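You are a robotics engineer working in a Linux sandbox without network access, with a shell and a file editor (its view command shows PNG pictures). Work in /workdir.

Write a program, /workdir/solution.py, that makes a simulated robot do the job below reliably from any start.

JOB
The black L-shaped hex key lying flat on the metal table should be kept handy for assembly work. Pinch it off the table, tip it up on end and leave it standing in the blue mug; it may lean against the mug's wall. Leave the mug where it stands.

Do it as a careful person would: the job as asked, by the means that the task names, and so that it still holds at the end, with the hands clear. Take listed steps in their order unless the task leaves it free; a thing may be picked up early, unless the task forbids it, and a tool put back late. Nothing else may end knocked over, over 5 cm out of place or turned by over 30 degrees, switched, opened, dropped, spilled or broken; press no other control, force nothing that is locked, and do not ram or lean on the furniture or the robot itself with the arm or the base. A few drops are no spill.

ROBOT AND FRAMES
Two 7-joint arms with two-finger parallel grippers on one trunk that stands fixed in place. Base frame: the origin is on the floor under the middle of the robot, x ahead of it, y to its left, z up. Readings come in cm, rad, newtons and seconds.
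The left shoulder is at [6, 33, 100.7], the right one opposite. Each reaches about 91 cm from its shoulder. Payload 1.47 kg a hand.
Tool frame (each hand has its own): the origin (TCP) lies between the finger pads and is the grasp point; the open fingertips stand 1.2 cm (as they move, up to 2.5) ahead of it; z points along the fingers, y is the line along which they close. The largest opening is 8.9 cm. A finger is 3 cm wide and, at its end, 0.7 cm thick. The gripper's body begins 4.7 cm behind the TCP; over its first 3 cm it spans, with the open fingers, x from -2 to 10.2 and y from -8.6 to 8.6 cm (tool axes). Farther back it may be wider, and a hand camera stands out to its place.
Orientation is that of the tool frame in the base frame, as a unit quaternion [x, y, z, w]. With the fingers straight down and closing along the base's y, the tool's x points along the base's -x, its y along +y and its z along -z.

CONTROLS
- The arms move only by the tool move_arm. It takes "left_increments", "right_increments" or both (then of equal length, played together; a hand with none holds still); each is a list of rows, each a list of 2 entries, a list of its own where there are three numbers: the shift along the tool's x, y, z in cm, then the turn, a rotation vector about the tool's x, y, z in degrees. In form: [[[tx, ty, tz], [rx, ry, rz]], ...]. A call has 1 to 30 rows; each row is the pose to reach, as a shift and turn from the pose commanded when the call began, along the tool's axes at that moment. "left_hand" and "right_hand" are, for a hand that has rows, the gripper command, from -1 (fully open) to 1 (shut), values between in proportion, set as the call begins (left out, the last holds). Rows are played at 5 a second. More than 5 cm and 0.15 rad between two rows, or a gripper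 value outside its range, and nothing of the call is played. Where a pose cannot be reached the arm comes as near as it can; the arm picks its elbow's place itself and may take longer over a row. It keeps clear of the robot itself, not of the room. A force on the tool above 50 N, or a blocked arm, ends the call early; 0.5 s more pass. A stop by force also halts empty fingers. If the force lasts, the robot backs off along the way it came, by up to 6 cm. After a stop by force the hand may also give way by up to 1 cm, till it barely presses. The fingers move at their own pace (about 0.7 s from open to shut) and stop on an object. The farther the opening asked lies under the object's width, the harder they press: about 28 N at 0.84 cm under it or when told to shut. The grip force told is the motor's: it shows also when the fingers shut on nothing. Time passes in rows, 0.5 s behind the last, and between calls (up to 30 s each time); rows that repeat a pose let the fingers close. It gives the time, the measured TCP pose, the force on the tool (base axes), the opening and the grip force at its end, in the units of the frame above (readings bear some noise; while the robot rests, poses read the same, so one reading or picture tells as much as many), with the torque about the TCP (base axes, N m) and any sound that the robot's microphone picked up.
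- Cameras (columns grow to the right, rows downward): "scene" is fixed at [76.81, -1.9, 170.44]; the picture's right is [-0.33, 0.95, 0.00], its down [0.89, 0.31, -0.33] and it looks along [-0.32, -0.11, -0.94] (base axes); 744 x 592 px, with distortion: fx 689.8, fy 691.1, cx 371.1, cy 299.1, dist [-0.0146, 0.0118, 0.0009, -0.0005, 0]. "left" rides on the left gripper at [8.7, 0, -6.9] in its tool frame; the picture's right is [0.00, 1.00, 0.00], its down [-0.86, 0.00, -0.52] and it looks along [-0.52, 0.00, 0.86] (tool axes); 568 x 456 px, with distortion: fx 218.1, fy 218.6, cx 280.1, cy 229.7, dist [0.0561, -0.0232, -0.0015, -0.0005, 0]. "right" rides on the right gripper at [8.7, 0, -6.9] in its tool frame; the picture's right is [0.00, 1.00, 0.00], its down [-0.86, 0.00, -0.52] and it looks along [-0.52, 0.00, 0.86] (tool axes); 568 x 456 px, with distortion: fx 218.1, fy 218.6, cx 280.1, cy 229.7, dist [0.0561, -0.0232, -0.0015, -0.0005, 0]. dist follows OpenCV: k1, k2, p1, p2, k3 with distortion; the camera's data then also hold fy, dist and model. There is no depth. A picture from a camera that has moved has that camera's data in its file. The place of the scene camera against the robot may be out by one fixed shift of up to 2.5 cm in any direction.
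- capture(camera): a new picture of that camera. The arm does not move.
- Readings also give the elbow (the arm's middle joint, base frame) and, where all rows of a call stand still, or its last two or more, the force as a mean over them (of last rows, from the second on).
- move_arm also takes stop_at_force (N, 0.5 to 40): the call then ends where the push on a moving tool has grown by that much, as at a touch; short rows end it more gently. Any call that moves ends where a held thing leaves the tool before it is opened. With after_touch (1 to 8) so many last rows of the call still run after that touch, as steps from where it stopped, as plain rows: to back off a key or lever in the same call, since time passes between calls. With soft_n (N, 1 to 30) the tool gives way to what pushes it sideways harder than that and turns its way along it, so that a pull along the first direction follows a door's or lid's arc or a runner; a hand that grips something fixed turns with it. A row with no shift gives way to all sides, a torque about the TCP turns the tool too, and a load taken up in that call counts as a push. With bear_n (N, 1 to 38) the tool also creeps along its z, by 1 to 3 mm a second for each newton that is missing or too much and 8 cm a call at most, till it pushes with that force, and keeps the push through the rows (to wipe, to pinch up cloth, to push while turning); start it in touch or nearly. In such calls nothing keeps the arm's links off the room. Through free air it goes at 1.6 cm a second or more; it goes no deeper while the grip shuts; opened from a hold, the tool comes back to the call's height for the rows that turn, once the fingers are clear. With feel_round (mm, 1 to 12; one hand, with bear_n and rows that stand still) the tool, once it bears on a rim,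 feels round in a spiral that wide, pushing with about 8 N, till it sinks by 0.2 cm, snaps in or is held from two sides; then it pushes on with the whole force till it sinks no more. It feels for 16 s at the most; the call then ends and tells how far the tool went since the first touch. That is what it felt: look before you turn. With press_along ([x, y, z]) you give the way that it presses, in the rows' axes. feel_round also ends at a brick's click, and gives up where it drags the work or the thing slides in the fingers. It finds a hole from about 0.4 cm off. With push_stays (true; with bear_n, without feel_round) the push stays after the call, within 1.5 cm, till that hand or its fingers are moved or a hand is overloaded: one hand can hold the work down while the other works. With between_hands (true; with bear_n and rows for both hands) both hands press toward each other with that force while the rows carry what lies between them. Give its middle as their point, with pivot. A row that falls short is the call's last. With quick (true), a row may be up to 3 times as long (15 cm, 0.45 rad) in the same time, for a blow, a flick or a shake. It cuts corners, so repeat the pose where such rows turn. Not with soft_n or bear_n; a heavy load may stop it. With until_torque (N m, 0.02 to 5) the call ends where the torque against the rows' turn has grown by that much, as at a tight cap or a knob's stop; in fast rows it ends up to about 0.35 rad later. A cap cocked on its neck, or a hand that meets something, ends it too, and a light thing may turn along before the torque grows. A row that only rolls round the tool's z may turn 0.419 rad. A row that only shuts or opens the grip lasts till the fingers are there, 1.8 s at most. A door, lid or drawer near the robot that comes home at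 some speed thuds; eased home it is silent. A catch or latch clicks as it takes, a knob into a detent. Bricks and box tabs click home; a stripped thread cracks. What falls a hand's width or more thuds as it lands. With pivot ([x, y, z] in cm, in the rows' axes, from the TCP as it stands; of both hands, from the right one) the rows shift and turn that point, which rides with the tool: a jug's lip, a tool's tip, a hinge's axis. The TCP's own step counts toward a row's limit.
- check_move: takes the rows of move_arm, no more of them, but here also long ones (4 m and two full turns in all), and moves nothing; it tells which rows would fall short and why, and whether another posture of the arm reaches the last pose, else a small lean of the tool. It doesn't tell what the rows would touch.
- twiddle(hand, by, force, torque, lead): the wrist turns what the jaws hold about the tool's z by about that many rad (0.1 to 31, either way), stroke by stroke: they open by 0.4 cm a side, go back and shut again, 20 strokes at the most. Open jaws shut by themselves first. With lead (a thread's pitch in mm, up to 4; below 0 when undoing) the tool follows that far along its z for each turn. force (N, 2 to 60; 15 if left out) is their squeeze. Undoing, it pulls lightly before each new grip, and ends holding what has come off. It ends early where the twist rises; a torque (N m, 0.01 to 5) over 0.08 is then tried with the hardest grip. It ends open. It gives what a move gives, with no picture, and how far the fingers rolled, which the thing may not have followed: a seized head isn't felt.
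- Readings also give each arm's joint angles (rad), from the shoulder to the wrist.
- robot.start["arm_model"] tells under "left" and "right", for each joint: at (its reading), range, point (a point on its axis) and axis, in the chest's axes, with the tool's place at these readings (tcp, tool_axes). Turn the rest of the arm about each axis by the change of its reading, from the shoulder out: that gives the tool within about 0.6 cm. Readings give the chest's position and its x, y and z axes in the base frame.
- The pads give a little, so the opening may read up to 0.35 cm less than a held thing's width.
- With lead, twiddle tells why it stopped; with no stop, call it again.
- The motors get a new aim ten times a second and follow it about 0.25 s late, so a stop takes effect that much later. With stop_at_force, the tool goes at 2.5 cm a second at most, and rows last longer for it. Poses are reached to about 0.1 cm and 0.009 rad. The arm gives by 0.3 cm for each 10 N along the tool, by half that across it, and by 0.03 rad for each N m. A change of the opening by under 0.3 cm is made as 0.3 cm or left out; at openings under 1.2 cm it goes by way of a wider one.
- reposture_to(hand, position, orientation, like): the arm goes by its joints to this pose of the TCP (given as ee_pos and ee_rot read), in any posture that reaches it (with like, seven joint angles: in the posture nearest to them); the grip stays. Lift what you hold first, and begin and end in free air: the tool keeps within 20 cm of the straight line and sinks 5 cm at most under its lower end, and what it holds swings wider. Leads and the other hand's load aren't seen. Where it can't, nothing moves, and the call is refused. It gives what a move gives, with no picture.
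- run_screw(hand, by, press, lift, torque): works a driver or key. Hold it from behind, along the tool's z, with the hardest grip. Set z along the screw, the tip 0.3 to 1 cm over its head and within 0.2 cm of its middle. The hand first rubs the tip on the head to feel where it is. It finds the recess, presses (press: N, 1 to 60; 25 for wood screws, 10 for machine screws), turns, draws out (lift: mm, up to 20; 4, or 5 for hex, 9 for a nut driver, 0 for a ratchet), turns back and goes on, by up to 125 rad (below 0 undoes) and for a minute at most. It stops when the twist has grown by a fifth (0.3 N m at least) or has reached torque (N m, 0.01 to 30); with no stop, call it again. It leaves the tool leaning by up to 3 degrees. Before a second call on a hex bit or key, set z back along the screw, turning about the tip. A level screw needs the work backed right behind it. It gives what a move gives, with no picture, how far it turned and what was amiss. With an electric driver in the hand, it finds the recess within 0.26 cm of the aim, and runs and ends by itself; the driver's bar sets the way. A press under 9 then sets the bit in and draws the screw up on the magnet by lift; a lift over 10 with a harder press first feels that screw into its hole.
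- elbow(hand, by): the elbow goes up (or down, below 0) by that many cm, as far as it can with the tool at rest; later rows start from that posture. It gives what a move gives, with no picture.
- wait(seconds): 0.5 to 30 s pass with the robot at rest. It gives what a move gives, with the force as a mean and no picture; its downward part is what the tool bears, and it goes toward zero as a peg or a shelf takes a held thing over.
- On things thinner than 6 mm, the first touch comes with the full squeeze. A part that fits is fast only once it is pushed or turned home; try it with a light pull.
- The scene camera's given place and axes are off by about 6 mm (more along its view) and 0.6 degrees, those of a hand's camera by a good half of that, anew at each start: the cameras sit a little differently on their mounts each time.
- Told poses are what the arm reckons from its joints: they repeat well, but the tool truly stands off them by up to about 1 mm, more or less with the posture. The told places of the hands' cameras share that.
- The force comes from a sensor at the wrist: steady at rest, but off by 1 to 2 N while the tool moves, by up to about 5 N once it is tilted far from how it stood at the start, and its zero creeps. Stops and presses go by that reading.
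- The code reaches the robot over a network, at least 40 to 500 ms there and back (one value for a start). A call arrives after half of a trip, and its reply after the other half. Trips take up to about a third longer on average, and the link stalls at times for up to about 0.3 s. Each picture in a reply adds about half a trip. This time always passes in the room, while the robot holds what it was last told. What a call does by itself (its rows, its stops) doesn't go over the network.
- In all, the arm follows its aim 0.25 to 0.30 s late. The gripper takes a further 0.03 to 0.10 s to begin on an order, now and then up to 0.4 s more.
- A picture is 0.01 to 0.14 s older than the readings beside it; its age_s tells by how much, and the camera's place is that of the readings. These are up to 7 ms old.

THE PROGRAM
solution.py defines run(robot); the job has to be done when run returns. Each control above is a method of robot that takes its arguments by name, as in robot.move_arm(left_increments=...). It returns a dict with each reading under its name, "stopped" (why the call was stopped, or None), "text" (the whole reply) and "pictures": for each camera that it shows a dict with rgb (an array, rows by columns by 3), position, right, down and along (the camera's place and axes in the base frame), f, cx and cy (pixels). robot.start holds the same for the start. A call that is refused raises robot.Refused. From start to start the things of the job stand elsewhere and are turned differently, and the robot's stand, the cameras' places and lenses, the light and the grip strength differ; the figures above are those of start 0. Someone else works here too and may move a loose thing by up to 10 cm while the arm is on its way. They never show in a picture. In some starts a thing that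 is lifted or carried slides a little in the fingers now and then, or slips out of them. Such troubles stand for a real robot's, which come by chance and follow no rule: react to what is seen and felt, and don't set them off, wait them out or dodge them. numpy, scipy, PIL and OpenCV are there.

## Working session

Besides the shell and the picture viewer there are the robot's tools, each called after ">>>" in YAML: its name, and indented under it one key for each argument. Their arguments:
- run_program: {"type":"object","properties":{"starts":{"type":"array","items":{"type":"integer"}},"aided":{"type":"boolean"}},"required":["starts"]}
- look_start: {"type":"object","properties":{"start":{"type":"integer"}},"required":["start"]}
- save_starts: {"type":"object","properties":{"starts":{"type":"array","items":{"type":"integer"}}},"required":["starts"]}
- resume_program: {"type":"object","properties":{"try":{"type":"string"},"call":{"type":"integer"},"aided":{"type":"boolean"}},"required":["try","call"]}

Start 0 reads:
time: 0.0
left_ee_pos: [38.56, 6.99, 117.06]
left_ee_rot: [0.001, 1.0, 0.001, 0.0]
left_wrist_force: [0.0, 0.0, 0.0]
left_torque: [0.0, 0.0, 0.0]
left_grip_width: 8.87
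left_gripper_force: 0.1
left_joint angles: [0.597, -0.15, 0.068, 1.614, 0.009, 1.677, -2.478]
left_elbow: [6.51, 32.2, 130.51]
right_ee_pos: [36.2, -28.74, 110.17]
right_ee_rot: [0.0, 1.0, 0.0, 0.001]
right_wrist_force: [0.0, 0.0, 0.0]
right_torque: [0.0, 0.0, 0.0]
right_grip_width: 8.87
right_gripper_force: 0.1
right_joint angles: [1.292, -0.874, -0.67, 2.14, -0.506, 1.73, -2.409]
right_elbow: [3.7, -53.01, 122.71]
chest position: [-0.01, 0.01, 100.71]
chest axes: [[1.0, -0.0002, 0.0], [0.0002, 1.0, 0.0], [0.0, 0.0, 1.0]]
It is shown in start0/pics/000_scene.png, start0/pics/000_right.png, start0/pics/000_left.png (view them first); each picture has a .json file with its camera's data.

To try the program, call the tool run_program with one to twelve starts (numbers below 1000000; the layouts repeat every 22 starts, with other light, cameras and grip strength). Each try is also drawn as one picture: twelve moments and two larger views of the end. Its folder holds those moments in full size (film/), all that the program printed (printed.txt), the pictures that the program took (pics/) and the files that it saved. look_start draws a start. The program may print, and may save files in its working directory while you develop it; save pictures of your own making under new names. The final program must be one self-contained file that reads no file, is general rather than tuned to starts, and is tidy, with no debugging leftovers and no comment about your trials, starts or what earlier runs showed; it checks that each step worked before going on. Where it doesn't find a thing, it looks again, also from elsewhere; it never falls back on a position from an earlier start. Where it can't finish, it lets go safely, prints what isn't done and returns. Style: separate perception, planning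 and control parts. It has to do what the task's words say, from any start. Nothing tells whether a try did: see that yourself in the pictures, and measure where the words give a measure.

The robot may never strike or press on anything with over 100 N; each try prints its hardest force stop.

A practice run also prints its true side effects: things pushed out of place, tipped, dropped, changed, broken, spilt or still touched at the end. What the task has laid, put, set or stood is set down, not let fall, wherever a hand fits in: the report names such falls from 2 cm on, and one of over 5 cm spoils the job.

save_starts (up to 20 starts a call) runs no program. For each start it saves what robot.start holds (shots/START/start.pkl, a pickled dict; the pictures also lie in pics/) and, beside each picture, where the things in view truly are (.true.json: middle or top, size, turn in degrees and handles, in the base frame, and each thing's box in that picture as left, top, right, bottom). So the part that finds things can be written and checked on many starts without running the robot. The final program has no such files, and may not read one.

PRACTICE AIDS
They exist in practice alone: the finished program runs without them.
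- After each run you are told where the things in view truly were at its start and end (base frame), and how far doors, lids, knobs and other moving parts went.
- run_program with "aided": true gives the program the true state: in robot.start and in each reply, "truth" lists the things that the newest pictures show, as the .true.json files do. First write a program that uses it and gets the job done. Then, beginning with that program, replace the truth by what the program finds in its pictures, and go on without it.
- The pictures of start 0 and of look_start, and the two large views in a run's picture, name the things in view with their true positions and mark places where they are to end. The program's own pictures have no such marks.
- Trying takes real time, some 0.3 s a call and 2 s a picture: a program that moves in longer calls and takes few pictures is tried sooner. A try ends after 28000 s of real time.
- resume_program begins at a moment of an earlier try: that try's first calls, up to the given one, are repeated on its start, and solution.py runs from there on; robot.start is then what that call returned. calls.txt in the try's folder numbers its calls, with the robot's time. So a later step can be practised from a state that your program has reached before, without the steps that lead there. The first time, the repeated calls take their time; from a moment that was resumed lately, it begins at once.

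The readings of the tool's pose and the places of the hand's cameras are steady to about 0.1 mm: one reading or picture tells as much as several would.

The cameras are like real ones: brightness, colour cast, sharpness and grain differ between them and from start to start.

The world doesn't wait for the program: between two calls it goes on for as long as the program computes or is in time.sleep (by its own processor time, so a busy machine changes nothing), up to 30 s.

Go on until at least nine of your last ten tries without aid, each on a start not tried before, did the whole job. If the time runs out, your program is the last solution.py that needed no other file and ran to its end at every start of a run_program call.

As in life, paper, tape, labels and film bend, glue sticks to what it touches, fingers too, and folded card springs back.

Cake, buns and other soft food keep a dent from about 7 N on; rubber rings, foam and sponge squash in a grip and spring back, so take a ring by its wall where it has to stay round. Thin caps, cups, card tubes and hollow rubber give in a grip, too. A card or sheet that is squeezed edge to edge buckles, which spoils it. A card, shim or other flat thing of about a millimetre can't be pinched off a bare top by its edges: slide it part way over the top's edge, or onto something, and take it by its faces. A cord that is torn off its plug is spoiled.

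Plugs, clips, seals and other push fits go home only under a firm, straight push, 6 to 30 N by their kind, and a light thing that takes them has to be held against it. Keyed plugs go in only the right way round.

```bash
cd /workdir; ls -laR . | head -50; cat start0/pics/*.json; nproc; python3 -c "import cv2, scipy, numpy; print(cv2.__version__, scipy.__version__, numpy.__version__)"
```

```text
.:
total 16
drwxr-xr-x  4 agent agent 4096 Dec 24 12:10 .
drwxr-xr-x 22 root  root  4096 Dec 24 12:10 ..
drwxr-xr-x  2 agent agent 4096 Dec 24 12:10 pics
drwxr-xr-x  3 agent agent 4096 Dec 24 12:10 start0

./pics:
total 8
drwxr-xr-x 2 agent agent 4096 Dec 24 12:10 .
drwxr-xr-x 4 agent agent 4096 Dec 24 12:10 ..

./start0:
total 12
drwxr-xr-x 3 agent agent 4096 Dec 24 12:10 .
drwxr-xr-x 4 agent agent 4096 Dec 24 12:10 ..
drwxr-xr-x 2 agent agent 4096 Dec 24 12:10 pics

./start0/pics:
total 1128
drwxr-xr-x 2 agent agent   4096 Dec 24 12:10 .
drwxr-xr-x 3 agent agent   4096 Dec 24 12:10 ..
-rw-r--r-- 1 agent agent    272 Jan  1  1970 000_left.json
-rw-r--r-- 1 agent agent 287840 Jan  1  1970 000_left.png
-rw-r--r-- 1 agent agent    274 Jan  1  1970 000_right.json
-rw-r--r-- 1 agent agent 310092 Jan  1  1970 000_right.png
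-rw-r--r-- 1 agent agent    274 Jan  1  1970 000_scene.json
-rw-r--r-- 1 agent agent 530252 Jan  1  1970 000_scene.png
{"position": [29.95, 6.95, 123.97], "right": [0.0015, 1.0, 0.0018], "down": [0.8567, -0.0023, 0.5158], "along": [0.5158, 0.0007, -0.8567], "f": 218.1, "cx": 280.1, "cy": 229.7, "fy": 218.6, "dist": [0.0561, -0.0232, -0.0015, -0.0005, 0], "model": "radial", "age_s": 0.042}{"position": [27.48, -28.84, 117.03], "right": [-0.0001, 1.0, 0.0001], "down": [0.8555, 0.0001, 0.5178], "along": [0.5178, 0.0001, -0.8555], "f": 218.1, "cx": 280.1, "cy": 229.7, "fy": 218.6, "dist": [0.0561, -0.0232, -0.0015, -0.0005, 0], "model": "radial", "age_s": 0.038}{"position": [76.81, -1.9, 170.44], "right": [-0.3265, 0.9452, 0.0], "down": [0.8907, 0.3077, -0.3346], "along": [-0.3163, -0.1092, -0.9424], "f": 689.8, "cx": 371.1, "cy": 299.1, "fy": 691.1, "dist": [-0.0146, 0.0118, 0.0009, -0.0005, 0], "model": "radial", "age_s": 0.033}2
4.12.0 1.16.1 2.3.5
```

View /workdir/start0/pics/000_scene.png

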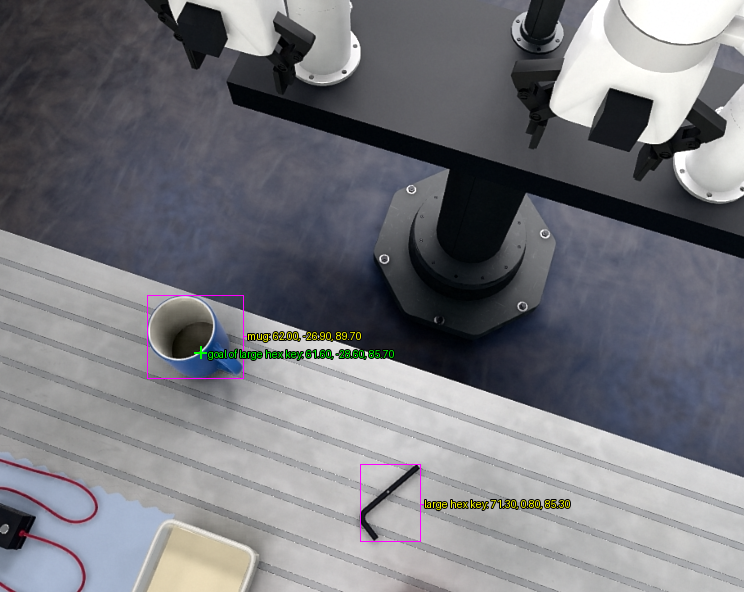

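View /workdir/start0/pics/000_right.png

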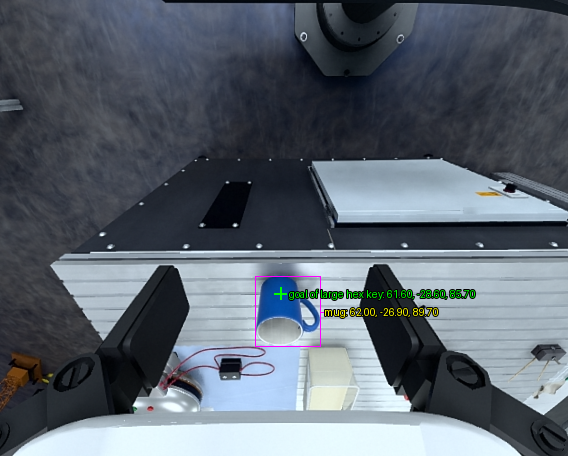

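View /workdir/start0/pics/000_left.png

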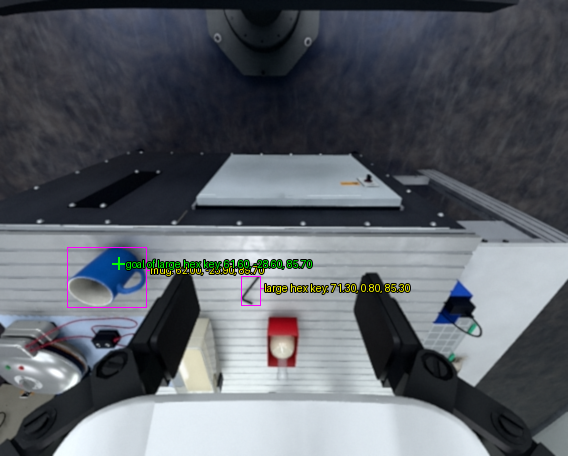

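>>> save_starts:
  starts: [0,1,2,3,4,5,6,7,8,9,10,11,12,13,14,15,16,17,18,19]

```text
shots/0: start.pkl, pics/000_scene.true.json, pics/000_right.true.json, pics/000_left.true.json
shots/1: start.pkl, pics/000_scene.true.json, pics/000_right.true.json, pics/000_left.true.json
shots/2: start.pkl, pics/000_scene.true.json, pics/000_right.true.json, pics/000_left.true.json
shots/3: start.pkl, pics/000_scene.true.json, pics/000_right.true.json, pics/000_left.true.json
shots/4: start.pkl, pics/000_scene.true.json, pics/000_right.true.json, pics/000_left.true.json
shots/5: start.pkl, pics/000_scene.true.json, pics/000_right.true.json, pics/000_left.true.json
shots/6: start.pkl, pics/000_scene.true.json, pics/000_right.true.json, pics/000_left.true.json
shots/7: start.pkl, pics/000_scene.true.json, pics/000_right.true.json, pics/000_left.true.json
shots/8: start.pkl, pics/000_scene.true.json, pics/000_right.true.json, pics/000_left.true.json
shots/9: start.pkl, pics/000_scene.true.json, pics/000_right.true.json, pics/000_left.true.json
shots/10: start.pkl, pics/000_scene.true.json, pics/000_right.true.json, pics/000_left.true.json
shots/11: start.pkl, pics/000_scene.true.json, pics/000_right.true.json, pics/000_left.true.json
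shots/12: start.pkl, pics/000_scene.true.json, pics/000_right.true.json, pics/000_left.true.json
shots/13: start.pkl, pics/000_scene.true.json, pics/000_right.true.json, pics/000_left.true.json
shots/14: start.pkl, pics/000_scene.true.json, pics/000_right.true.json, pics/000_left.true.json
shots/15: start.pkl, pics/000_scene.true.json, pics/000_right.true.json, pics/000_left.true.json
shots/16: start.pkl, pics/000_scene.true.json, pics/000_right.true.json, pics/000_left.true.json
shots/17: start.pkl, pics/000_scene.true.json, pics/000_right.true.json, pics/000_left.true.json
shots/18: start.pkl, pics/000_scene.true.json, pics/000_right.true.json, pics/000_left.true.json
shots/19: start.pkl, pics/000_scene.true.json, pics/000_right.true.json, pics/000_left.true.json
```

>>> save_starts:
  starts: [20,21,22,23,24,25,26,27,28,29,30,31,32,33,34,35,36,37,38,39]

```text
shots/20: start.pkl, pics/000_scene.true.json, pics/000_right.true.json, pics/000_left.true.json
shots/21: start.pkl, pics/000_scene.true.json, pics/000_right.true.json, pics/000_left.true.json
shots/22: start.pkl, pics/000_scene.true.json, pics/000_right.true.json, pics/000_left.true.json
shots/23: start.pkl, pics/000_scene.true.json, pics/000_right.true.json, pics/000_left.true.json
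shots/24: start.pkl, pics/000_scene.true.json, pics/000_right.true.json, pics/000_left.true.json
shots/25: start.pkl, pics/000_scene.true.json, pics/000_right.true.json, pics/000_left.true.json
shots/26: start.pkl, pics/000_scene.true.json, pics/000_right.true.json, pics/000_left.true.json
shots/27: start.pkl, pics/000_scene.true.json, pics/000_right.true.json, pics/000_left.true.json
shots/28: start.pkl, pics/000_scene.true.json, pics/000_right.true.json, pics/000_left.true.json
shots/29: start.pkl, pics/000_scene.true.json, pics/000_right.true.json, pics/000_left.true.json
shots/30: start.pkl, pics/000_scene.true.json, pics/000_right.true.json, pics/000_left.true.json
shots/31: start.pkl, pics/000_scene.true.json, pics/000_right.true.json, pics/000_left.true.json
shots/32: start.pkl, pics/000_scene.true.json, pics/000_right.true.json, pics/000_left.true.json
shots/33: start.pkl, pics/000_scene.true.json, pics/000_right.true.json, pics/000_left.true.json
shots/34: start.pkl, pics/000_scene.true.json, pics/000_right.true.json, pics/000_left.true.json
shots/35: start.pkl, pics/000_scene.true.json, pics/000_right.true.json, pics/000_left.true.json
shots/36: start.pkl, pics/000_scene.true.json, pics/000_right.true.json, pics/000_left.true.json
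shots/37: start.pkl, pics/000_scene.true.json, pics/000_right.true.json, pics/000_left.true.json
shots/38: start.pkl, pics/000_scene.true.json, pics/000_right.true.json, pics/000_left.true.json
shots/39: start.pkl, pics/000_scene.true.json, pics/000_right.true.json, pics/000_left.true.json
```

```bash
cd /workdir; ls shots/0 shots/0/pics; cat shots/0/pics/*.true.json; python3 -c "
import pickle
s=pickle.load(open('shots/0/start.pkl','rb'))
for k,v in s.items():
    if k=='pictures':
        for c,p in v.items(): print(c,{a:(b if a!='rgb' else b.shape) for a,b in p.items()})
    else: print(repr(k),repr(v))
"
```

```text
shots/0:
pics
start.pkl

shots/0/pics:
000_left.json
000_left.png
000_left.true.json
000_right.json
000_right.png
000_right.true.json
000_scene.json
000_scene.png
000_scene.true.json
{"time_s": 0.0, "things": [{"name": "large hex key", "centre": [71.3, 0.8, 85.3], "size": [9.5, 3.6, 0.6], "yaw": -32.0, "tilt": 0, "foot_top_z": [85.0, 85.6], "handles": [[69.7, 0.1, 85.3]], "box": [241, 276, 260, 305]}, {"name": "mug", "top": [61.6, -28.6, 85.7], "size": [5.1, 5.1], "yaw": 76.0}, {"name": "mug", "centre": [62.0, -26.9, 89.7], "size": [11.6, 7.8, 9.5], "yaw": 76.0, "tilt": 0, "foot_top_z": [85.0, 94.5], "handles": [[63.3, -21.7, 90.5]], "box": [67, 247, 146, 307]}]}{"time_s": 0.0, "things": [{"name": "large hex key", "centre": [71.3, 0.8, 85.3], "size": [9.5, 3.6, 0.6], "yaw": -32.0, "tilt": 0, "foot_top_z": [85.0, 85.6], "handles": [[69.7, 0.1, 85.3]]}, {"name": "mug", "top": [61.6, -28.6, 85.7], "size": [5.1, 5.1], "yaw": 76.0}, {"name": "mug", "centre": [62.0, -26.9, 89.7], "size": [11.6, 7.8, 9.5], "yaw": 76.0, "tilt": 0, "foot_top_z": [85.0, 94.5], "handles": [[63.3, -21.7, 90.5]], "box": [255, 276, 320, 346]}]}{"time_s": 0.0, "things": [{"name": "large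 hex key", "centre": [71.3, 0.8, 85.3], "size": [9.5, 3.6, 0.6], "yaw": -32.0, "tilt": 0, "foot_top_z": [85.0, 85.6], "handles": [[69.7, 0.1, 85.3]], "box": [360, 464, 420, 541]}, {"name": "mug", "top": [61.6, -28.6, 85.7], "size": [5.1, 5.1], "yaw": 76.0}, {"name": "mug", "centre": [62.0, -26.9, 89.7], "size": [11.6, 7.8, 9.5], "yaw": 76.0, "tilt": 0, "foot_top_z": [85.0, 94.5], "handles": [[63.3, -21.7, 90.5]], "box": [147, 295, 243, 378]}]}'stopped' None
'text' 'time: 0.0\nleft_ee_pos: [38.56, 6.99, 117.06]\nleft_ee_rot: [0.001, 1.0, 0.001, 0.0]\nleft_wrist_force: [0.0, 0.0, 0.0]\nleft_torque: [0.0, 0.0, 0.0]\nleft_grip_width: 8.87\nleft_gripper_force: 0.1\nleft_joint angles: [0.597, -0.15, 0.068, 1.614, 0.009, 1.677, -2.478]\nleft_elbow: [6.51, 32.2, 130.51]\nright_ee_pos: [36.2, -28.74, 110.17]\nright_ee_rot: [0.0, 1.0, 0.0, 0.001]\nright_wrist_force: [0.0, 0.0, 0.0]\nright_torque: [0.0, 0.0, 0.0]\nright_grip_width: 8.87\nright_gripper_force: 0.1\nright_joint angles: [1.292, -0.874, -0.67, 2.14, -0.506, 1.73, -2.409]\nright_elbow: [3.7, -53.01, 122.71]\nchest position: [-0.01, 0.01, 100.71]\nchest axes: [[1.0, -0.0002, 0.0], [0.0002, 1.0, 0.0], [0.0, 0.0, 1.0]]'
'time' 0.0
'left_ee_pos' [38.56, 6.99, 117.06]
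'left_ee_rot' [0.001, 1.0, 0.001, 0.0]
'left_wrist_force' [0.0, 0.0, 0.0]
'left_torque' [0.0, 0.0, 0.0]
'left_grip_width' 8.87
'left_gripper_force' 0.1
'left_joint angles' [0.597, -0.15, 0.068, 1.614, 0.009, 1.677, -2.478]
'left_elbow' [6.51, 32.2, 130.51]
'right_ee_pos' [36.2, -28.74, 110.17]
'right_ee_rot' [0.0, 1.0, 0.0, 0.001]
'right_wrist_force' [0.0, 0.0, 0.0]
'right_torque' [0.0, 0.0, 0.0]
'right_grip_width' 8.87
'right_gripper_force' 0.1
'right_joint angles' [1.292, -0.874, -0.67, 2.14, -0.506, 1.73, -2.409]
'right_elbow' [3.7, -53.01, 122.71]
'chest position' [-0.01, 0.01, 100.71]
'chest axes' [[1.0, -0.0002, 0.0], [0.0002, 1.0, 0.0], [0.0, 0.0, 1.0]]
scene {'position': array([ 76.81,  -1.9 , 170.44]), 'right': array([-0.3265,  0.9452,  0.    ]), 'down': array([ 0.8907,  0.3077, -0.3346]), 'along': array([-0.3163, -0.1092, -0.9424]), 'f': 689.8, 'cx': 371.1, 'cy': 299.1, 'fy': 691.1, 'dist': array([-0.0146,  0.0118,  0.0009, -0.0005,  0.    ]), 'model': 'radial', 'age_s': 0.033, 'rgb': (592, 744, 3)}
right {'position': array([ 27.48, -28.84, 117.03]), 'right': array([-1.e-04,  1.e+00,  1.e-04]), 'down': array([8.555e-01, 1.000e-04, 5.178e-01]), 'along': array([ 5.178e-01,  1.000e-04, -8.555e-01]), 'f': 218.1, 'cx': 280.1, 'cy': 229.7, 'fy': 218.6, 'dist': array([ 0.0561, -0.0232, -0.0015, -0.0005,  0.    ]), 'model': 'radial', 'age_s': 0.038, 'rgb': (456, 568, 3)}
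left {'position': array([ 29.95,   6.95, 123.97]), 'right': array([0.0015, 1.    , 0.0018]), 'down': array([ 0.8567, -0.0023,  0.5158]), 'along': array([ 5.158e-01,  7.000e-04, -8.567e-01]), 'f': 218.1, 'cx': 280.1, 'cy': 229.7, 'fy': 218.6, 'dist': array([ 0.0561, -0.0232, -0.0015, -0.0005,  0.    ]), 'model': 'radial', 'age_s': 0.042, 'rgb': (456, 568, 3)}
'arm_model' {'left': {'at': [0.59673, -0.1494, 0.06859, 1.61443, 0.00925, 1.67744, -2.47767], 'range': [[-3.05433, 3.05433], [-2.02458, 2.05949], [-3.05433, 3.05433], [-0.05236, 3.15905], [-3.05433, 3.05433], [-1.65806, 3.10669], [-3.05433, 3.05433]], 'point': [[6.0, 33.0, 0.0], [6.0, 33.0, 0.0], [2.39, 35.45, 28.97], [6.47, 32.24, 29.75], [32.57, 11.65, 41.06], [32.57, 11.65, 41.06], [38.54, 6.97, 31.35]], 'axis': [[0.0, 0.0, -1.0], [0.562, 0.8271, 0.0], [0.1232, -0.0837, -0.9888], [0.6167, 0.7871, 0.0102], [-0.7821, 0.6142, -0.1052], [0.6175, 0.7866, 0.0011], [0.0003, -0.0016, 1.0]], 'slides': [False, False, False, False, False, False, False], 'tcp': [38.54, 7.0, 16.37], 'tool_axes': [[-1.0, 0.0017, 0.0004], [0.0017, 1.0, 0.0016], [-0.0003, 0.0016, -1.0]]}, 'right': {'at': [1.29224, -0.87371, -0.67073, 2.13995, -0.50545, 1.73014, -2.40873], 'range': [[-3.05433, 3.05433], [-2.02458, 2.05949], [-3.05433, 3.05433], [-0.05236, 3.15905], [-3.05433, 3.05433], [-1.65806, 3.10669], [-3.05433, 3.05433]], 'point': [[6.0, -33.0, 0.0], [6.0, -33.0, 0.0], [-0.18, -54.6, 18.81], [3.69, -52.96, 21.96], [30.51, -33.83, 34.14], [30.51, -33.83, 34.14], [36.17, -28.75, 24.45]], 'axis': [[0.0, 0.0, 1.0], [-0.9615, 0.2749, 0.0], [-0.2108, -0.7371, 0.642], [-0.6435, 0.5991, 0.4765], [0.7335, 0.6607, 0.1599], [-0.6691, 0.7432, -0.0016], [0.002, -0.0003, -1.0]], 'slides': [False, False, False, False, False, False, False], 'tcp': [36.2, -28.76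, 9.47], 'tool_axes': [[-1.0, -0.0001, -0.002], [-0.0001, 1.0, -0.0003], [0.002, -0.0003, -1.0]]}}
```

```bash
cd /workdir; cat > /tmp/ov.py <<'E'
import pickle, json, numpy as np, cv2
for i in range(40):
    s=pickle.load(open(f'shots/{i}/start.pkl','rb'))
    t=json.load(open(f'shots/{i}/pics/000_scene.true.json'))['things']
    print(i, 'L',s['left_ee_pos'],'R',s['right_ee_pos'],'chest',s['chest position'], np.round(s['chest axes'][0],3),'cam',s['pictures']['scene']['position'], s['pictures']['scene']['rgb'].shape, s['pictures']['left']['rgb'].shape, s['pictures']['left']['f'])
    for x in t: print('    ',{k:v for k,v in x.items() if k not in('tilt',)})
for g in range(4):
    ims=[]
    for i in range(g*6,g*6+6):
        s=pickle.load(open(f'shots/{i}/start.pkl','rb'))
        im=cv2.resize(s['pictures']['scene']['rgb'][:,:,::-1],(620,494)).copy()
        cv2.putText(im,str(i),(5,25),0,1,(0,255,255),2)
        ims.append(im)
    cv2.imwrite(f'/tmp/m{g}.png',np.vstack([np.hstack(ims[:3]),np.hstack(ims[3:])]))
E
python3 /tmp/ov.py | head -110
```

```text
0 L [38.56, 6.99, 117.06] R [36.2, -28.74, 110.17] chest [-0.01, 0.01, 100.71] [ 1. -0.  0.] cam [ 76.81  -1.9  170.44] (592, 744, 3) (456, 568, 3) 218.1
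     {'name': 'large hex key', 'centre': [71.3, 0.8, 85.3], 'size': [9.5, 3.6, 0.6], 'yaw': -32.0, 'foot_top_z': [85.0, 85.6], 'handles': [[69.7, 0.1, 85.3]], 'box': [360, 464, 420, 541]}
     {'name': 'mug', 'top': [61.6, -28.6, 85.7], 'size': [5.1, 5.1], 'yaw': 76.0}
     {'name': 'mug', 'centre': [62.0, -26.9, 89.7], 'size': [11.6, 7.8, 9.5], 'yaw': 76.0, 'foot_top_z': [85.0, 94.5], 'handles': [[63.3, -21.7, 90.5]], 'box': [147, 295, 243, 378]}
1 L [36.04, 28.99, 109.57] R [46.12, -3.73, 112.34] chest [-0.0, -0.01, 100.69] [ 1. -0.  0.] cam [ 64.05  25.23 179.78] (592, 744, 3) (456, 568, 3) 218.1
     {'name': 'large hex key', 'centre': [69.6, 34.1, 85.3], 'size': [9.5, 3.6, 0.6], 'yaw': -94.0, 'foot_top_z': [85.0, 85.6], 'handles': [[68.2, 35.1, 85.3]], 'box': [306, 433, 335, 521]}
     {'name': 'mug', 'top': [87.0, 2.5, 85.7], 'size': [5.1, 5.1], 'yaw': -84.0}
2 L [31.85, 3.3, 117.85] R [31.58, -23.18, 116.63] chest [0.02, 0.01, 100.71] [1. 0. 0.] cam [ 81.34 -12.47 169.8 ] (592, 744, 3) (456, 568, 3) 218.1
     {'name': 'large hex key', 'centre': [66.7, -8.8, 85.3], 'size': [9.5, 3.6, 0.6], 'yaw': 48.0, 'foot_top_z': [85.0, 85.6], 'handles': [[67.2, -10.5, 85.3]], 'box': [370, 447, 448, 502]}
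     {'name': 'mug', 'top': [70.5, -26.4, 85.7], 'size': [5.1, 5.1], 'yaw': 48.0}
3 L [39.14, 2.38, 114.38] R [46.58, -43.83, 107.44] chest [-0.01, 0.0, 100.69] [ 1. -0.  0.] cam [ 79.28 -45.49 210.89] (592, 744, 3) (456, 568, 3) 218.1
     {'name': 'large hex key', 'centre': [67.7, -14.6, 85.3], 'size': [9.5, 3.6, 0.6], 'yaw': 77.0, 'foot_top_z': [85.0, 85.6], 'handles': [[68.9, -15.9, 85.3]], 'box': [424, 298, 469, 348]}
     {'name': 'mug', 'top': [68.4, -50.1, 85.7], 'size': [5.1, 5.1], 'yaw': 24.0}
     {'name': 'mug', 'centre': [70.0, -49.4, 89.7], 'size': [11.6, 7.8, 9.5], 'yaw': 24.0, 'foot_top_z': [85.0, 94.5], 'handles': [[74.9, -47.2, 90.5]], 'box': [269, 462, 347, 518]}
     {'name': 'front pull cord', 'centre': [83.7, -42.6, 86.1], 'corners': [[82.7, -54.5, 92.5], [84.8, -32.7, 85.2], [82.9, -32.7, 85.2], [82.7, -54.5, 92.5]], 'top_z': 92.5, 'box': [350, 467, 454, 582]}
4 L [37.15, 12.43, 116.92] R [34.43, -18.67, 117.61] chest [-0.0, -0.01, 100.7] [1. 0. 0.] cam [ 66.86 -31.57 170.54] (592, 744, 3) (456, 568, 3) 218.1
     {'name': 'large hex key', 'centre': [72.2, -1.7, 85.3], 'size': [9.5, 3.6, 0.6], 'yaw': 158.0, 'foot_top_z': [85.0, 85.6], 'handles': [[73.6, -0.7, 85.3]], 'box': [488, 357, 549, 407]}
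     {'name': 'mug', 'top': [73.4, -20.6, 85.7], 'size': [5.1, 5.1], 'yaw': 70.0}
5 L [40.64, 53.15, 109.57] R [41.39, -26.62, 112.8] chest [-0.01, 0.0, 100.71] [ 1. -0.  0.] cam [ 51.95 -30.77 190.8 ] (592, 744, 3) (456, 568, 3) 218.1
     {'name': 'large hex key', 'centre': [62.8, 15.3, 85.3], 'size': [9.5, 3.6, 0.6], 'yaw': -138.0, 'foot_top_z': [85.0, 85.6], 'handles': [[62.5, 17.0, 85.3]], 'box': [407, 245, 434, 277]}
     {'name': 'mug', 'top': [60.9, -42.9, 85.7], 'size': [5.1, 5.1], 'yaw': 93.0}
     {'name': 'mug', 'centre': [60.8, -41.1, 89.7], 'size': [11.6, 7.8, 9.5], 'yaw': 93.0, 'foot_top_z': [85.0, 94.5], 'handles': [[60.5, -35.8, 90.5]], 'box': [397, 474, 440, 539]}
6 L [35.69, 16.06, 112.95] R [34.45, -18.61, 114.02] chest [0.0, -0.01, 100.7] [1. 0. 0.] cam [ 80.52   1.71 205.91] (592, 744, 3) (456, 568, 3) 218.1
     {'name': 'large hex key', 'centre': [71.4, 12.9, 85.3], 'size': [9.5, 3.6, 0.6], 'yaw': -50.0, 'foot_top_z': [85.0, 85.6], 'handles': [[69.7, 12.7, 85.3]], 'box': [410, 441, 462, 497]}
     {'name': 'mug', 'top': [62.3, -14.3, 85.7], 'size': [5.1, 5.1], 'yaw': -106.0}
     {'name': 'mug', 'centre': [61.8, -16.0, 89.7], 'size': [11.6, 7.8, 9.5], 'yaw': -106.0, 'foot_top_z': [85.0, 94.5], 'handles': [[60.3, -21.2, 90.5]], 'box': [218, 348, 294, 410]}
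7 L [46.24, 0.74, 107.44] R [36.6, -28.35, 110.83] chest [-0.01, 0.01, 100.69] [ 1. -0.  0.] cam [ 51.28 -26.78 177.86] (592, 744, 3) (456, 568, 3) 218.1
     {'name': 'large hex key', 'centre': [61.3, -8.3, 85.3], 'size': [9.5, 3.6, 0.6], 'yaw': 34.0, 'foot_top_z': [85.0, 85.6], 'handles': [[61.3, -10.0, 85.3]], 'box': [297, 179, 324, 254]}
     {'name': 'mug', 'top': [72.4, -41.1, 85.7], 'size': [5.1, 5.1], 'yaw': 123.0}
     {'name': 'mug', 'centre': [71.4, -39.6, 89.7], 'size': [11.6, 7.8, 9.5], 'yaw': 123.0, 'foot_top_z': [85.0, 94.5], 'handles': [[68.5, -35.1, 90.5]], 'box': [503, 281, 609, 351]}
     {'name': 'round flask', 'centre': [86.8, 5.5, 91.8], 'size': [6.6, 6.6, 12.8], 'yaw': -90.0, 'foot_top_z': [85.4, 98.2], 'box': [333, -2, 384, 25]}
8 L [31.82, 22.84, 115.94] R [38.47, -7.27, 114.55] chest [0.01, -0.01, 100.69] [ 1. -0.  0.] cam [ 65.68  39.72 170.  ] (592, 744, 3) (456, 568, 3) 218.1
     {'name': 'large hex key', 'centre': [77.2, 29.0, 85.3], 'size': [9.5, 3.6, 0.6], 'yaw': 58.0, 'foot_top_z': [85.0, 85.6], 'handles': [[77.9, 27.4, 85.3]], 'box': [239, 487, 266, 568]}
     {'name': 'mug', 'top': [76.7, 10.9, 85.7], 'size': [5.1, 5.1], 'yaw': 37.0}
9 L [35.69, 16.23, 115.33] R [37.18, -12.41, 112.26] chest [0.01, -0.01, 100.7] [ 1. -0.  0.] cam [ 77.36  -7.73 169.09] (592, 744, 3) (456, 568, 3) 218.1
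     {'name': 'large hex key', 'centre': [59.8, 16.0, 85.3], 'size': [9.5, 3.6, 0.6], 'yaw': -144.0, 'foot_top_z': [85.0, 85.6], 'handles': [[59.7, 17.7, 85.3]], 'box': [473, 369, 556, 416]}
     {'name': 'mug', 'top': [63.4, -16.5, 85.7], 'size': [5.1, 5.1], 'yaw': -120.0}
     {'name': 'mug', 'centre': [62.5, -18.1, 89.7], 'size': [11.6, 7.8, 9.5], 'yaw': -120.0, 'foot_top_z': [85.0, 94.5], 'handles': [[59.8, -22.7, 90.5]], 'box': [175, 458, 288, 545]}
10 L [33.48, 62.13, 111.17] R [36.79, -13.29, 114.52] chest [-0.01, 0.01, 100.69] [ 1. -0.  0.] cam [ 94.8   25.78 222.78] (592, 744, 3) (456, 568, 3) 218.1
     {'name': 'large hex key', 'centre': [63.3, 27.0, 85.3], 'size': [9.5, 3.6, 0.6], 'yaw': 134.0, 'foot_top_z': [85.0, 85.6], 'handles': [[65.0, 27.3, 85.3]], 'box': [383, 387, 426, 432]}
     {'name': 'mug', 'top': [73.1, -19.7, 85.7], 'size': [5.1, 5.1], 'yaw': 70.0}
     {'name': 'mug', 'centre': [73.7, -18.0, 89.7], 'size': [11.6, 7.8, 9.5], 'yaw': 70.0, 'foot_top_z': [85.0, 94.5], 'handles': [[75.6, -13.0, 90.5]], 'box': [95, 382, 163, 438]}
11 L [34.9, 60.72, 111.53] R [35.66, -16.15, 117.54] chest [0.0, 0.0, 100.69] [ 1. -0.  0.] cam [ 63.48 -15.82 192.77] (592, 744, 3) (456, 568, 3) 218.1
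     {'name': 'large hex key', 'centre': [80.8, 29.1, 85.3], 'size': [9.5, 3.6, 0.6], 'yaw': 3.0, 'foot_top_z': [85.0, 85.6], 'handles': [[79.9, 27.6, 85.3]], 'box': [413, 241, 454, 259]}
     {'name': 'mug', 'top': [84.4, -25.7, 85.7], 'size': [5.1, 5.1], 'yaw': 97.0}
12 L [37.43, 11.35, 115.42] R [30.96, -24.05, 116.35] chest [-0.02, 0.01, 100.7] [ 1. -0.  0.] cam [ 60.53 -35.09 170.46] (592, 744, 3) (456, 568, 3) 218.1
     {'name': 'large hex key', 'centre': [75.3, -5.1, 85.3], 'size': [9.5, 3.6, 0.6], 'yaw': -86.0, 'foot_top_z': [85.0, 85.6], 'handles': [[73.8, -4.3, 85.3]], 'box': [540, 362, 567, 438]}
     {'name': 'mug', 'top': [73.3, -20.0, 85.7], 'size': [5.1, 5.1], 'yaw': -85.0}
13 L [42.29, 49.98, 115.6] R [43.65, -38.38, 107.48] chest [-0.01, -0.01, 100.69] [1. 0. 0.] cam [ 95.81   8.59 194.49] (592, 744, 3) (456, 568, 3) 218.1
     {'name': 'large hex key', 'centre': [79.7, 6.7, 85.3], 'size': [9.5, 3.6, 0.6], 'yaw': -75.0, 'foot_top_z': [85.0, 85.6], 'handles': [[78.0, 7.2, 85.3]], 'box': [356, 411, 399, 431]}
     {'name': 'mug', 'top': [63.8, -51.5, 85.7], 'size': [5.1, 5.1], 'yaw': -72.0}
     {'name': 'mug', 'centre': [64.4, -53.2, 89.7], 'size': [11.6, 7.8, 9.5], 'yaw': -72.0, 'foot_top_z': [85.0, 94.5], 'handles': [[66.0, -58.3, 90.5]], 'box': [105, 273, 166, 320]}
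14 L [39.41, 55.01, 111.06] R [36.41, -28.47, 111.75] chest [-0.0, -0.01, 100.69] [ 1. -0.  0.] cam [ 64.28  -1.15 197.81] (592, 744, 3) (456, 568, 3) 218.1
     {'name': 'large hex key', 'centre': [82.1, 12.2, 85.3], 'size': [9.5, 3.6, 0.6], 'yaw': 40.0, 'foot_top_z': [85.0, 85.6], 'handles': [[82.3, 10.5, 85.3]], 'box': [210, 398, 265, 439]}
     {'name': 'mug', 'top': [75.4, -38.9, 85.7], 'size': [5.1, 5.1], 'yaw': 13.0}
15 L [42.05, 19.37, 107.45] R [37.26, -12.01, 116.0] chest [0.01, -0.01, 100.7] [ 1. -0.  0.] cam [ 85.76   7.49 168.72] (592, 744, 3) (456, 568, 3) 218.1
     {'name': 'large hex key', 'centre': [73.2, 16.4, 85.3], 'size': [9.5, 3.6, 0.6], 'yaw': -165.0, 'foot_top_z': [85.0, 85.6], 'handles': [[73.7, 18.0, 85.3]], 'box': [448, 458, 486, 538]}
     {'name': 'mug', 'top': [75.4, -9.6, 85.7], 'size': [5.1, 5.1], 'yaw': 87.0}
16 L [31.81, 3.95, 117.62] R [33.0, -21.11, 112.34] chest [0.01, -0.0, 100.69] [ 1. -0.  0.] cam [ 57.12 -28.49 177.86] (592, 744, 3) (456, 568, 3) 218.1
     {'name': 'large hex key', 'centre': [78.9, -8.7, 85.3], 'size': [9.5, 3.6, 0.6], 'yaw': -136.0, 'foot_top_z': [85.0, 85.6], 'handles': [[78.6, -7.0, 85.3]], 'box': [536, 293, 593, 365]}
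     {'name': 'mug', 'top': [76.9, -28.8, 85.7], 'size': [5.1, 5.1], 'yaw': 149.0}
17 L [35.4, 16.67, 116.48] R [35.13, -17.25, 114.82] chest [-0.01, 0.0, 100.69] [ 1. -0.  0.] cam [ 67.82 -31.78 174.99] (592, 744, 3) (456, 568, 3) 218.1
     {'name': 'large hex key', 'centre': [76.7, 17.6, 85.3], 'size': [9.5, 3.6, 0.6], 'yaw': 151.0, 'foot_top_z': [85.0, 85.6], 'handles': [[78.2, 18.4, 85.3]], 'box': [504, 247, 557, 284]}
     {'name': 'mug', 'top': [77.1, -24.3, 85.7], 'size': [5.1, 5.1], 'yaw': -32.0}
18 L [30.46, 24.74, 116.76] R [46.31, -1.14, 107.45] chest [0.01, -0.01, 100.7] [ 1. -0.  0.] cam [ 54.41   4.42 168.84] (592, 744, 3) (456, 568, 3) 218.1
     {'name': 'large hex key', 'centre': [61.6, 25.2, 85.3], 'size': [9.5, 3.6, 0.6], 'yaw': 125.0, 'foot_top_z': [85.0, 85.6], 'handles': [[63.3, 25.3, 85.3]], 'box': [461, 271, 518, 353]}
     {'name': 'mug', 'top': [63.7, 10.3, 85.7], 'size': [5.1, 5.1], 'yaw': -129.0}
     {'name': 'mug', 'centre': [62.6, 8.9, 89.7], 'size': [11.6, 7.8, 9.5], 'yaw': -129.0, 'foot_top_z': [85.0, 94.5], 'handles': [[59.2, 4.7, 90.5]], 'box': [400, 405, 516, 494]}
19 L [31.67, 23.08, 117.11] R [37.88, -9.88, 108.35] chest [0.01, 0.0, 100.71] [ 1. -0.  0.] cam [ 81.97   8.62 169.6 ] (592, 744, 3) (456, 568, 3) 218.1
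     {'name': 'large hex key', 'centre': [73.3, 19.4, 85.3], 'size': [9.5, 3.6, 0.6], 'yaw': -74.0, 'foot_top_z': [85.0, 85.6], 'handles': [[71.6, 19.9, 85.3]], 'box': [413, 494, 486, 545]}
     {'name': 'mug', 'top': [68.7, 4.8, 85.7], 'size': [5.1, 5.1], 'yaw': 146.0}
     {'name': 'mug', 'centre': [67.2, 5.8, 89.7], 'size': [11.6, 7.8, 9.5], 'yaw': 146.0, 'foot_top_z': [85.0, 94.5], 'handles': [[62.8, 8.8, 90.5]], 'box': [295, 417, 372, 510]}
20 L [31.93, 2.86, 113.53] R [42.03, -41.51, 115.47] chest [0.01, 0.0, 100.69] [ 1. -0.  0.] cam [ 75.08  -8.97 174.15] (592, 744, 3) (456, 568, 3) 218.1
     {'name': 'large hex key', 'centre': [65.3, -16.1, 85.3], 'size': [9.5, 3.6, 0.6], 'yaw': 71.0, 'foot_top_z': [85.0, 85.6], 'handles': [[66.4, -17.5, 85.3]], 'box': [297, 451, 384, 506]}
     {'name': 'mug', 'top': [74.3, -31.3, 85.7], 'size': [5.1, 5.1], 'yaw': -101.0}
     {'name': 'mug', 'centre': [73.9, -33.1, 89.7], 'size': [11.6, 7.8, 9.5], 'yaw': -101.0, 'foot_top_z': [85.0, 94.5], 'handles': [[72.9, -38.3, 90.5]], 'box': [107, 450, 216, 537]}
21 L [36.6, 13.87, 109.52] R [37.69, -26.78, 111.66] chest [-0.0, -0.01, 100.69] [ 1. -0.  0.] cam [ 82.2    2.13 172.56] (592, 744, 3) (456, 568, 3) 218.1
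     {'name': 'large hex key', 'centre': [66.6, 2.8, 85.3], 'size': [9.5, 3.6, 0.6], 'yaw': 43.0, 'foot_top_z': [85.0, 85.6], 'handles': [[66.9, 1.1, 85.3]], 'box': [378, 460, 445, 540]}
     {'name': 'mug', 'top': [77.7, -20.5, 85.7], 'size': [5.1, 5.1], 'yaw': -143.0}
22 L [40.49, 53.41, 109.87] R [38.86, -25.17, 110.12] chest [-0.01, 0.0, 100.7] [ 1. -0.  0.] cam [ 51.96 -22.49 183.56] (592, 744, 3) (456, 568, 3) 218.1
     {'name': 'large hex key', 'centre': [71.3, 0.8, 85.3], 'size': [9.5, 3.6, 0.6], 'yaw': -32.0, 'foot_top_z': [85.0, 85.6], 'handles': [[69.7, 0.1, 85.3]], 'box': [433, 344, 485, 366]}
     {'name': 'mug', 'top': [61.6, -28.6, 85.7], 'size': [5.1, 5.1], 'yaw': 76.0}
     {'name': 'mug', 'centre': [62.0, -26.9, 89.7], 'size': [11.6, 7.8, 9.5], 'yaw': 76.0, 'foot_top_z': [85.0, 94.5], 'handles': [[63.3, -21.7, 90.5]], 'box': [411, 472, 465, 551]}
23 L [28.42, 66.17, 116.95] R [46.01, -4.77, 111.14] chest [-0.01, -0.01, 100.69] [ 1. -0.  0.] cam [ 74.88  21.84 191.39] (592, 744, 3) (456, 568, 3) 218.1
     {'name': 'large hex key', 'centre': [69.6, 34.1, 85.3], 'size': [9.5, 3.6, 0.6], 'yaw': -94.0, 'foot_top_z': [85.0, 85.6], 'handles': [[68.2, 35.1, 85.3]], 'box': [404, 375, 450, 398]}
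     {'name': 'mug', 'top': [87.0, 2.5, 85.7], 'size': [5.1, 5.1], 'yaw': -84.0}
24 L [41.18, 52.19, 117.82] R [38.57, -25.52, 110.62] chest [0.01, 0.01, 100.69] [ 1. -0.  0.] cam [ 93.25  23.01 220.46] (592, 744, 3) (456, 568, 3) 218.1
     {'name': 'large hex key', 'centre': [66.7, -8.8, 85.3], 'size': [9.5, 3.6, 0.6], 'yaw': 48.0, 'foot_top_z': [85.0, 85.6], 'handles': [[67.1, -10.5, 85.3]], 'box': [220, 382, 261, 425]}
     {'name': 'mug', 'top': [70.5, -26.4, 85.7], 'size': [5.1, 5.1], 'yaw': 48.0}
     {'name': 'mug', 'centre': [71.7, -25.1, 89.7], 'size': [11.6, 7.8, 9.5], 'yaw': 48.0, 'foot_top_z': [85.0, 94.5], 'handles': [[75.2, -21.1, 90.5]], 'box': [102, 357, 162, 423]}
25 L [46.25, 1.51, 112.79] R [34.01, -31.42, 111.98] chest [0.0, 0.01, 100.7] [ 1. -0.  0.] cam [ 47.64 -36.21 180.3 ] (592, 744, 3) (456, 568, 3) 218.1
     {'name': 'large hex key', 'centre': [67.7, -14.6, 85.3], 'size': [9.5, 3.6, 0.6], 'yaw': 77.0, 'foot_top_z': [85.0, 85.6], 'handles': [[68.9, -15.9, 85.3]], 'box': [301, 180, 372, 235]}
     {'name': 'mug', 'top': [68.4, -50.1, 85.7], 'size': [5.1, 5.1], 'yaw': 24.0}
26 L [38.46, 7.39, 117.33] R [33.95, -19.48, 116.14] chest [0.01, -0.03, 100.69] [1. 0. 0.] cam [ 66.52  17.42 169.34] (592, 744, 3) (456, 568, 3) 218.1
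     {'name': 'large hex key', 'centre': [72.2, -1.7, 85.3], 'size': [9.5, 3.6, 0.6], 'yaw': 158.0, 'foot_top_z': [85.0, 85.6], 'handles': [[73.6, -0.7, 85.3]], 'box': [190, 487, 283, 526]}
     {'name': 'mug', 'top': [73.4, -20.6, 85.7], 'size': [5.1, 5.1], 'yaw': 70.0}
27 L [40.53, 53.25, 108.16] R [30.22, -24.94, 116.89] chest [-0.0, 0.0, 100.7] [ 1. -0.  0.] cam [ 81.54 -13.51 190.67] (592, 744, 3) (456, 568, 3) 218.1
     {'name': 'large hex key', 'centre': [62.8, 15.3, 85.3], 'size': [9.5, 3.6, 0.6], 'yaw': -138.0, 'foot_top_z': [85.0, 85.6], 'handles': [[62.5, 17.0, 85.3]], 'box': [462, 347, 519, 372]}
     {'name': 'mug', 'top': [60.9, -42.9, 85.7], 'size': [5.1, 5.1], 'yaw': 93.0}
     {'name': 'mug', 'centre': [60.8, -41.1, 89.7], 'size': [11.6, 7.8, 9.5], 'yaw': 93.0, 'foot_top_z': [85.0, 94.5], 'handles': [[60.5, -35.8, 90.5]], 'box': [123, 441, 204, 497]}
28 L [36.98, 12.91, 108.22] R [36.78, -13.52, 116.72] chest [0.0, 0.01, 100.7] [ 1. -0.  0.] cam [ 74.45 -18.64 166.87] (592, 744, 3) (456, 568, 3) 218.1
     {'name': 'large hex key', 'centre': [71.4, 12.9, 85.3], 'size': [9.5, 3.6, 0.6], 'yaw': -50.0, 'foot_top_z': [85.0, 85.6], 'handles': [[69.7, 12.7, 85.3]], 'box': [533, 346, 567, 434]}
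     {'name': 'mug', 'top': [62.3, -14.3, 85.7], 'size': [5.1, 5.1], 'yaw': -106.0}
     {'name': 'mug', 'centre': [61.8, -16.0, 89.7], 'size': [11.6, 7.8, 9.5], 'yaw': -106.0, 'foot_top_z': [85.0, 94.5], 'handles': [[60.3, -21.2, 90.5]], 'box': [231, 437, 346, 532]}
29 L [39.1, -1.95, 112.3] R [38.72, -41.04, 112.46] chest [0.0, 0.02, 100.69] [1. 0. 0.] cam [ 80.14  -5.61 171.82] (592, 744, 3) (456, 568, 3) 218.1
     {'name': 'large hex key', 'centre': [61.3, -8.3, 85.3], 'size': [9.5, 3.6, 0.6], 'yaw': 34.0, 'foot_top_z': [85.0, 85.6], 'handles': [[61.3, -10.0, 85.3]], 'box': [432, 451, 465, 537]}
     {'name': 'mug', 'top': [72.4, -41.1, 85.7], 'size': [5.1, 5.1], 'yaw': 123.0}
     {'name': 'mug', 'centre': [71.4, -39.6, 89.7], 'size': [11.6, 7.8, 9.5], 'yaw': 123.0, 'foot_top_z': [85.0, 94.5], 'handles': [[68.5, -35.1, 90.5]], 'box': [111, 351, 224, 440]}
30 L [32.6, 21.77, 116.41] R [46.2, -2.8, 107.76] chest [0.01, 0.01, 100.71] [1. 0. 0.] cam [ 81.49  17.65 170.19] (592, 744, 3) (456, 568, 3) 218.1
     {'name': 'large hex key', 'centre': [77.2, 29.0, 85.3], 'size': [9.5, 3.6, 0.6], 'yaw': 58.0, 'foot_top_z': [85.0, 85.6], 'handles': [[77.9, 27.4, 85.3]], 'box': [432, 495, 509, 544]}
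```

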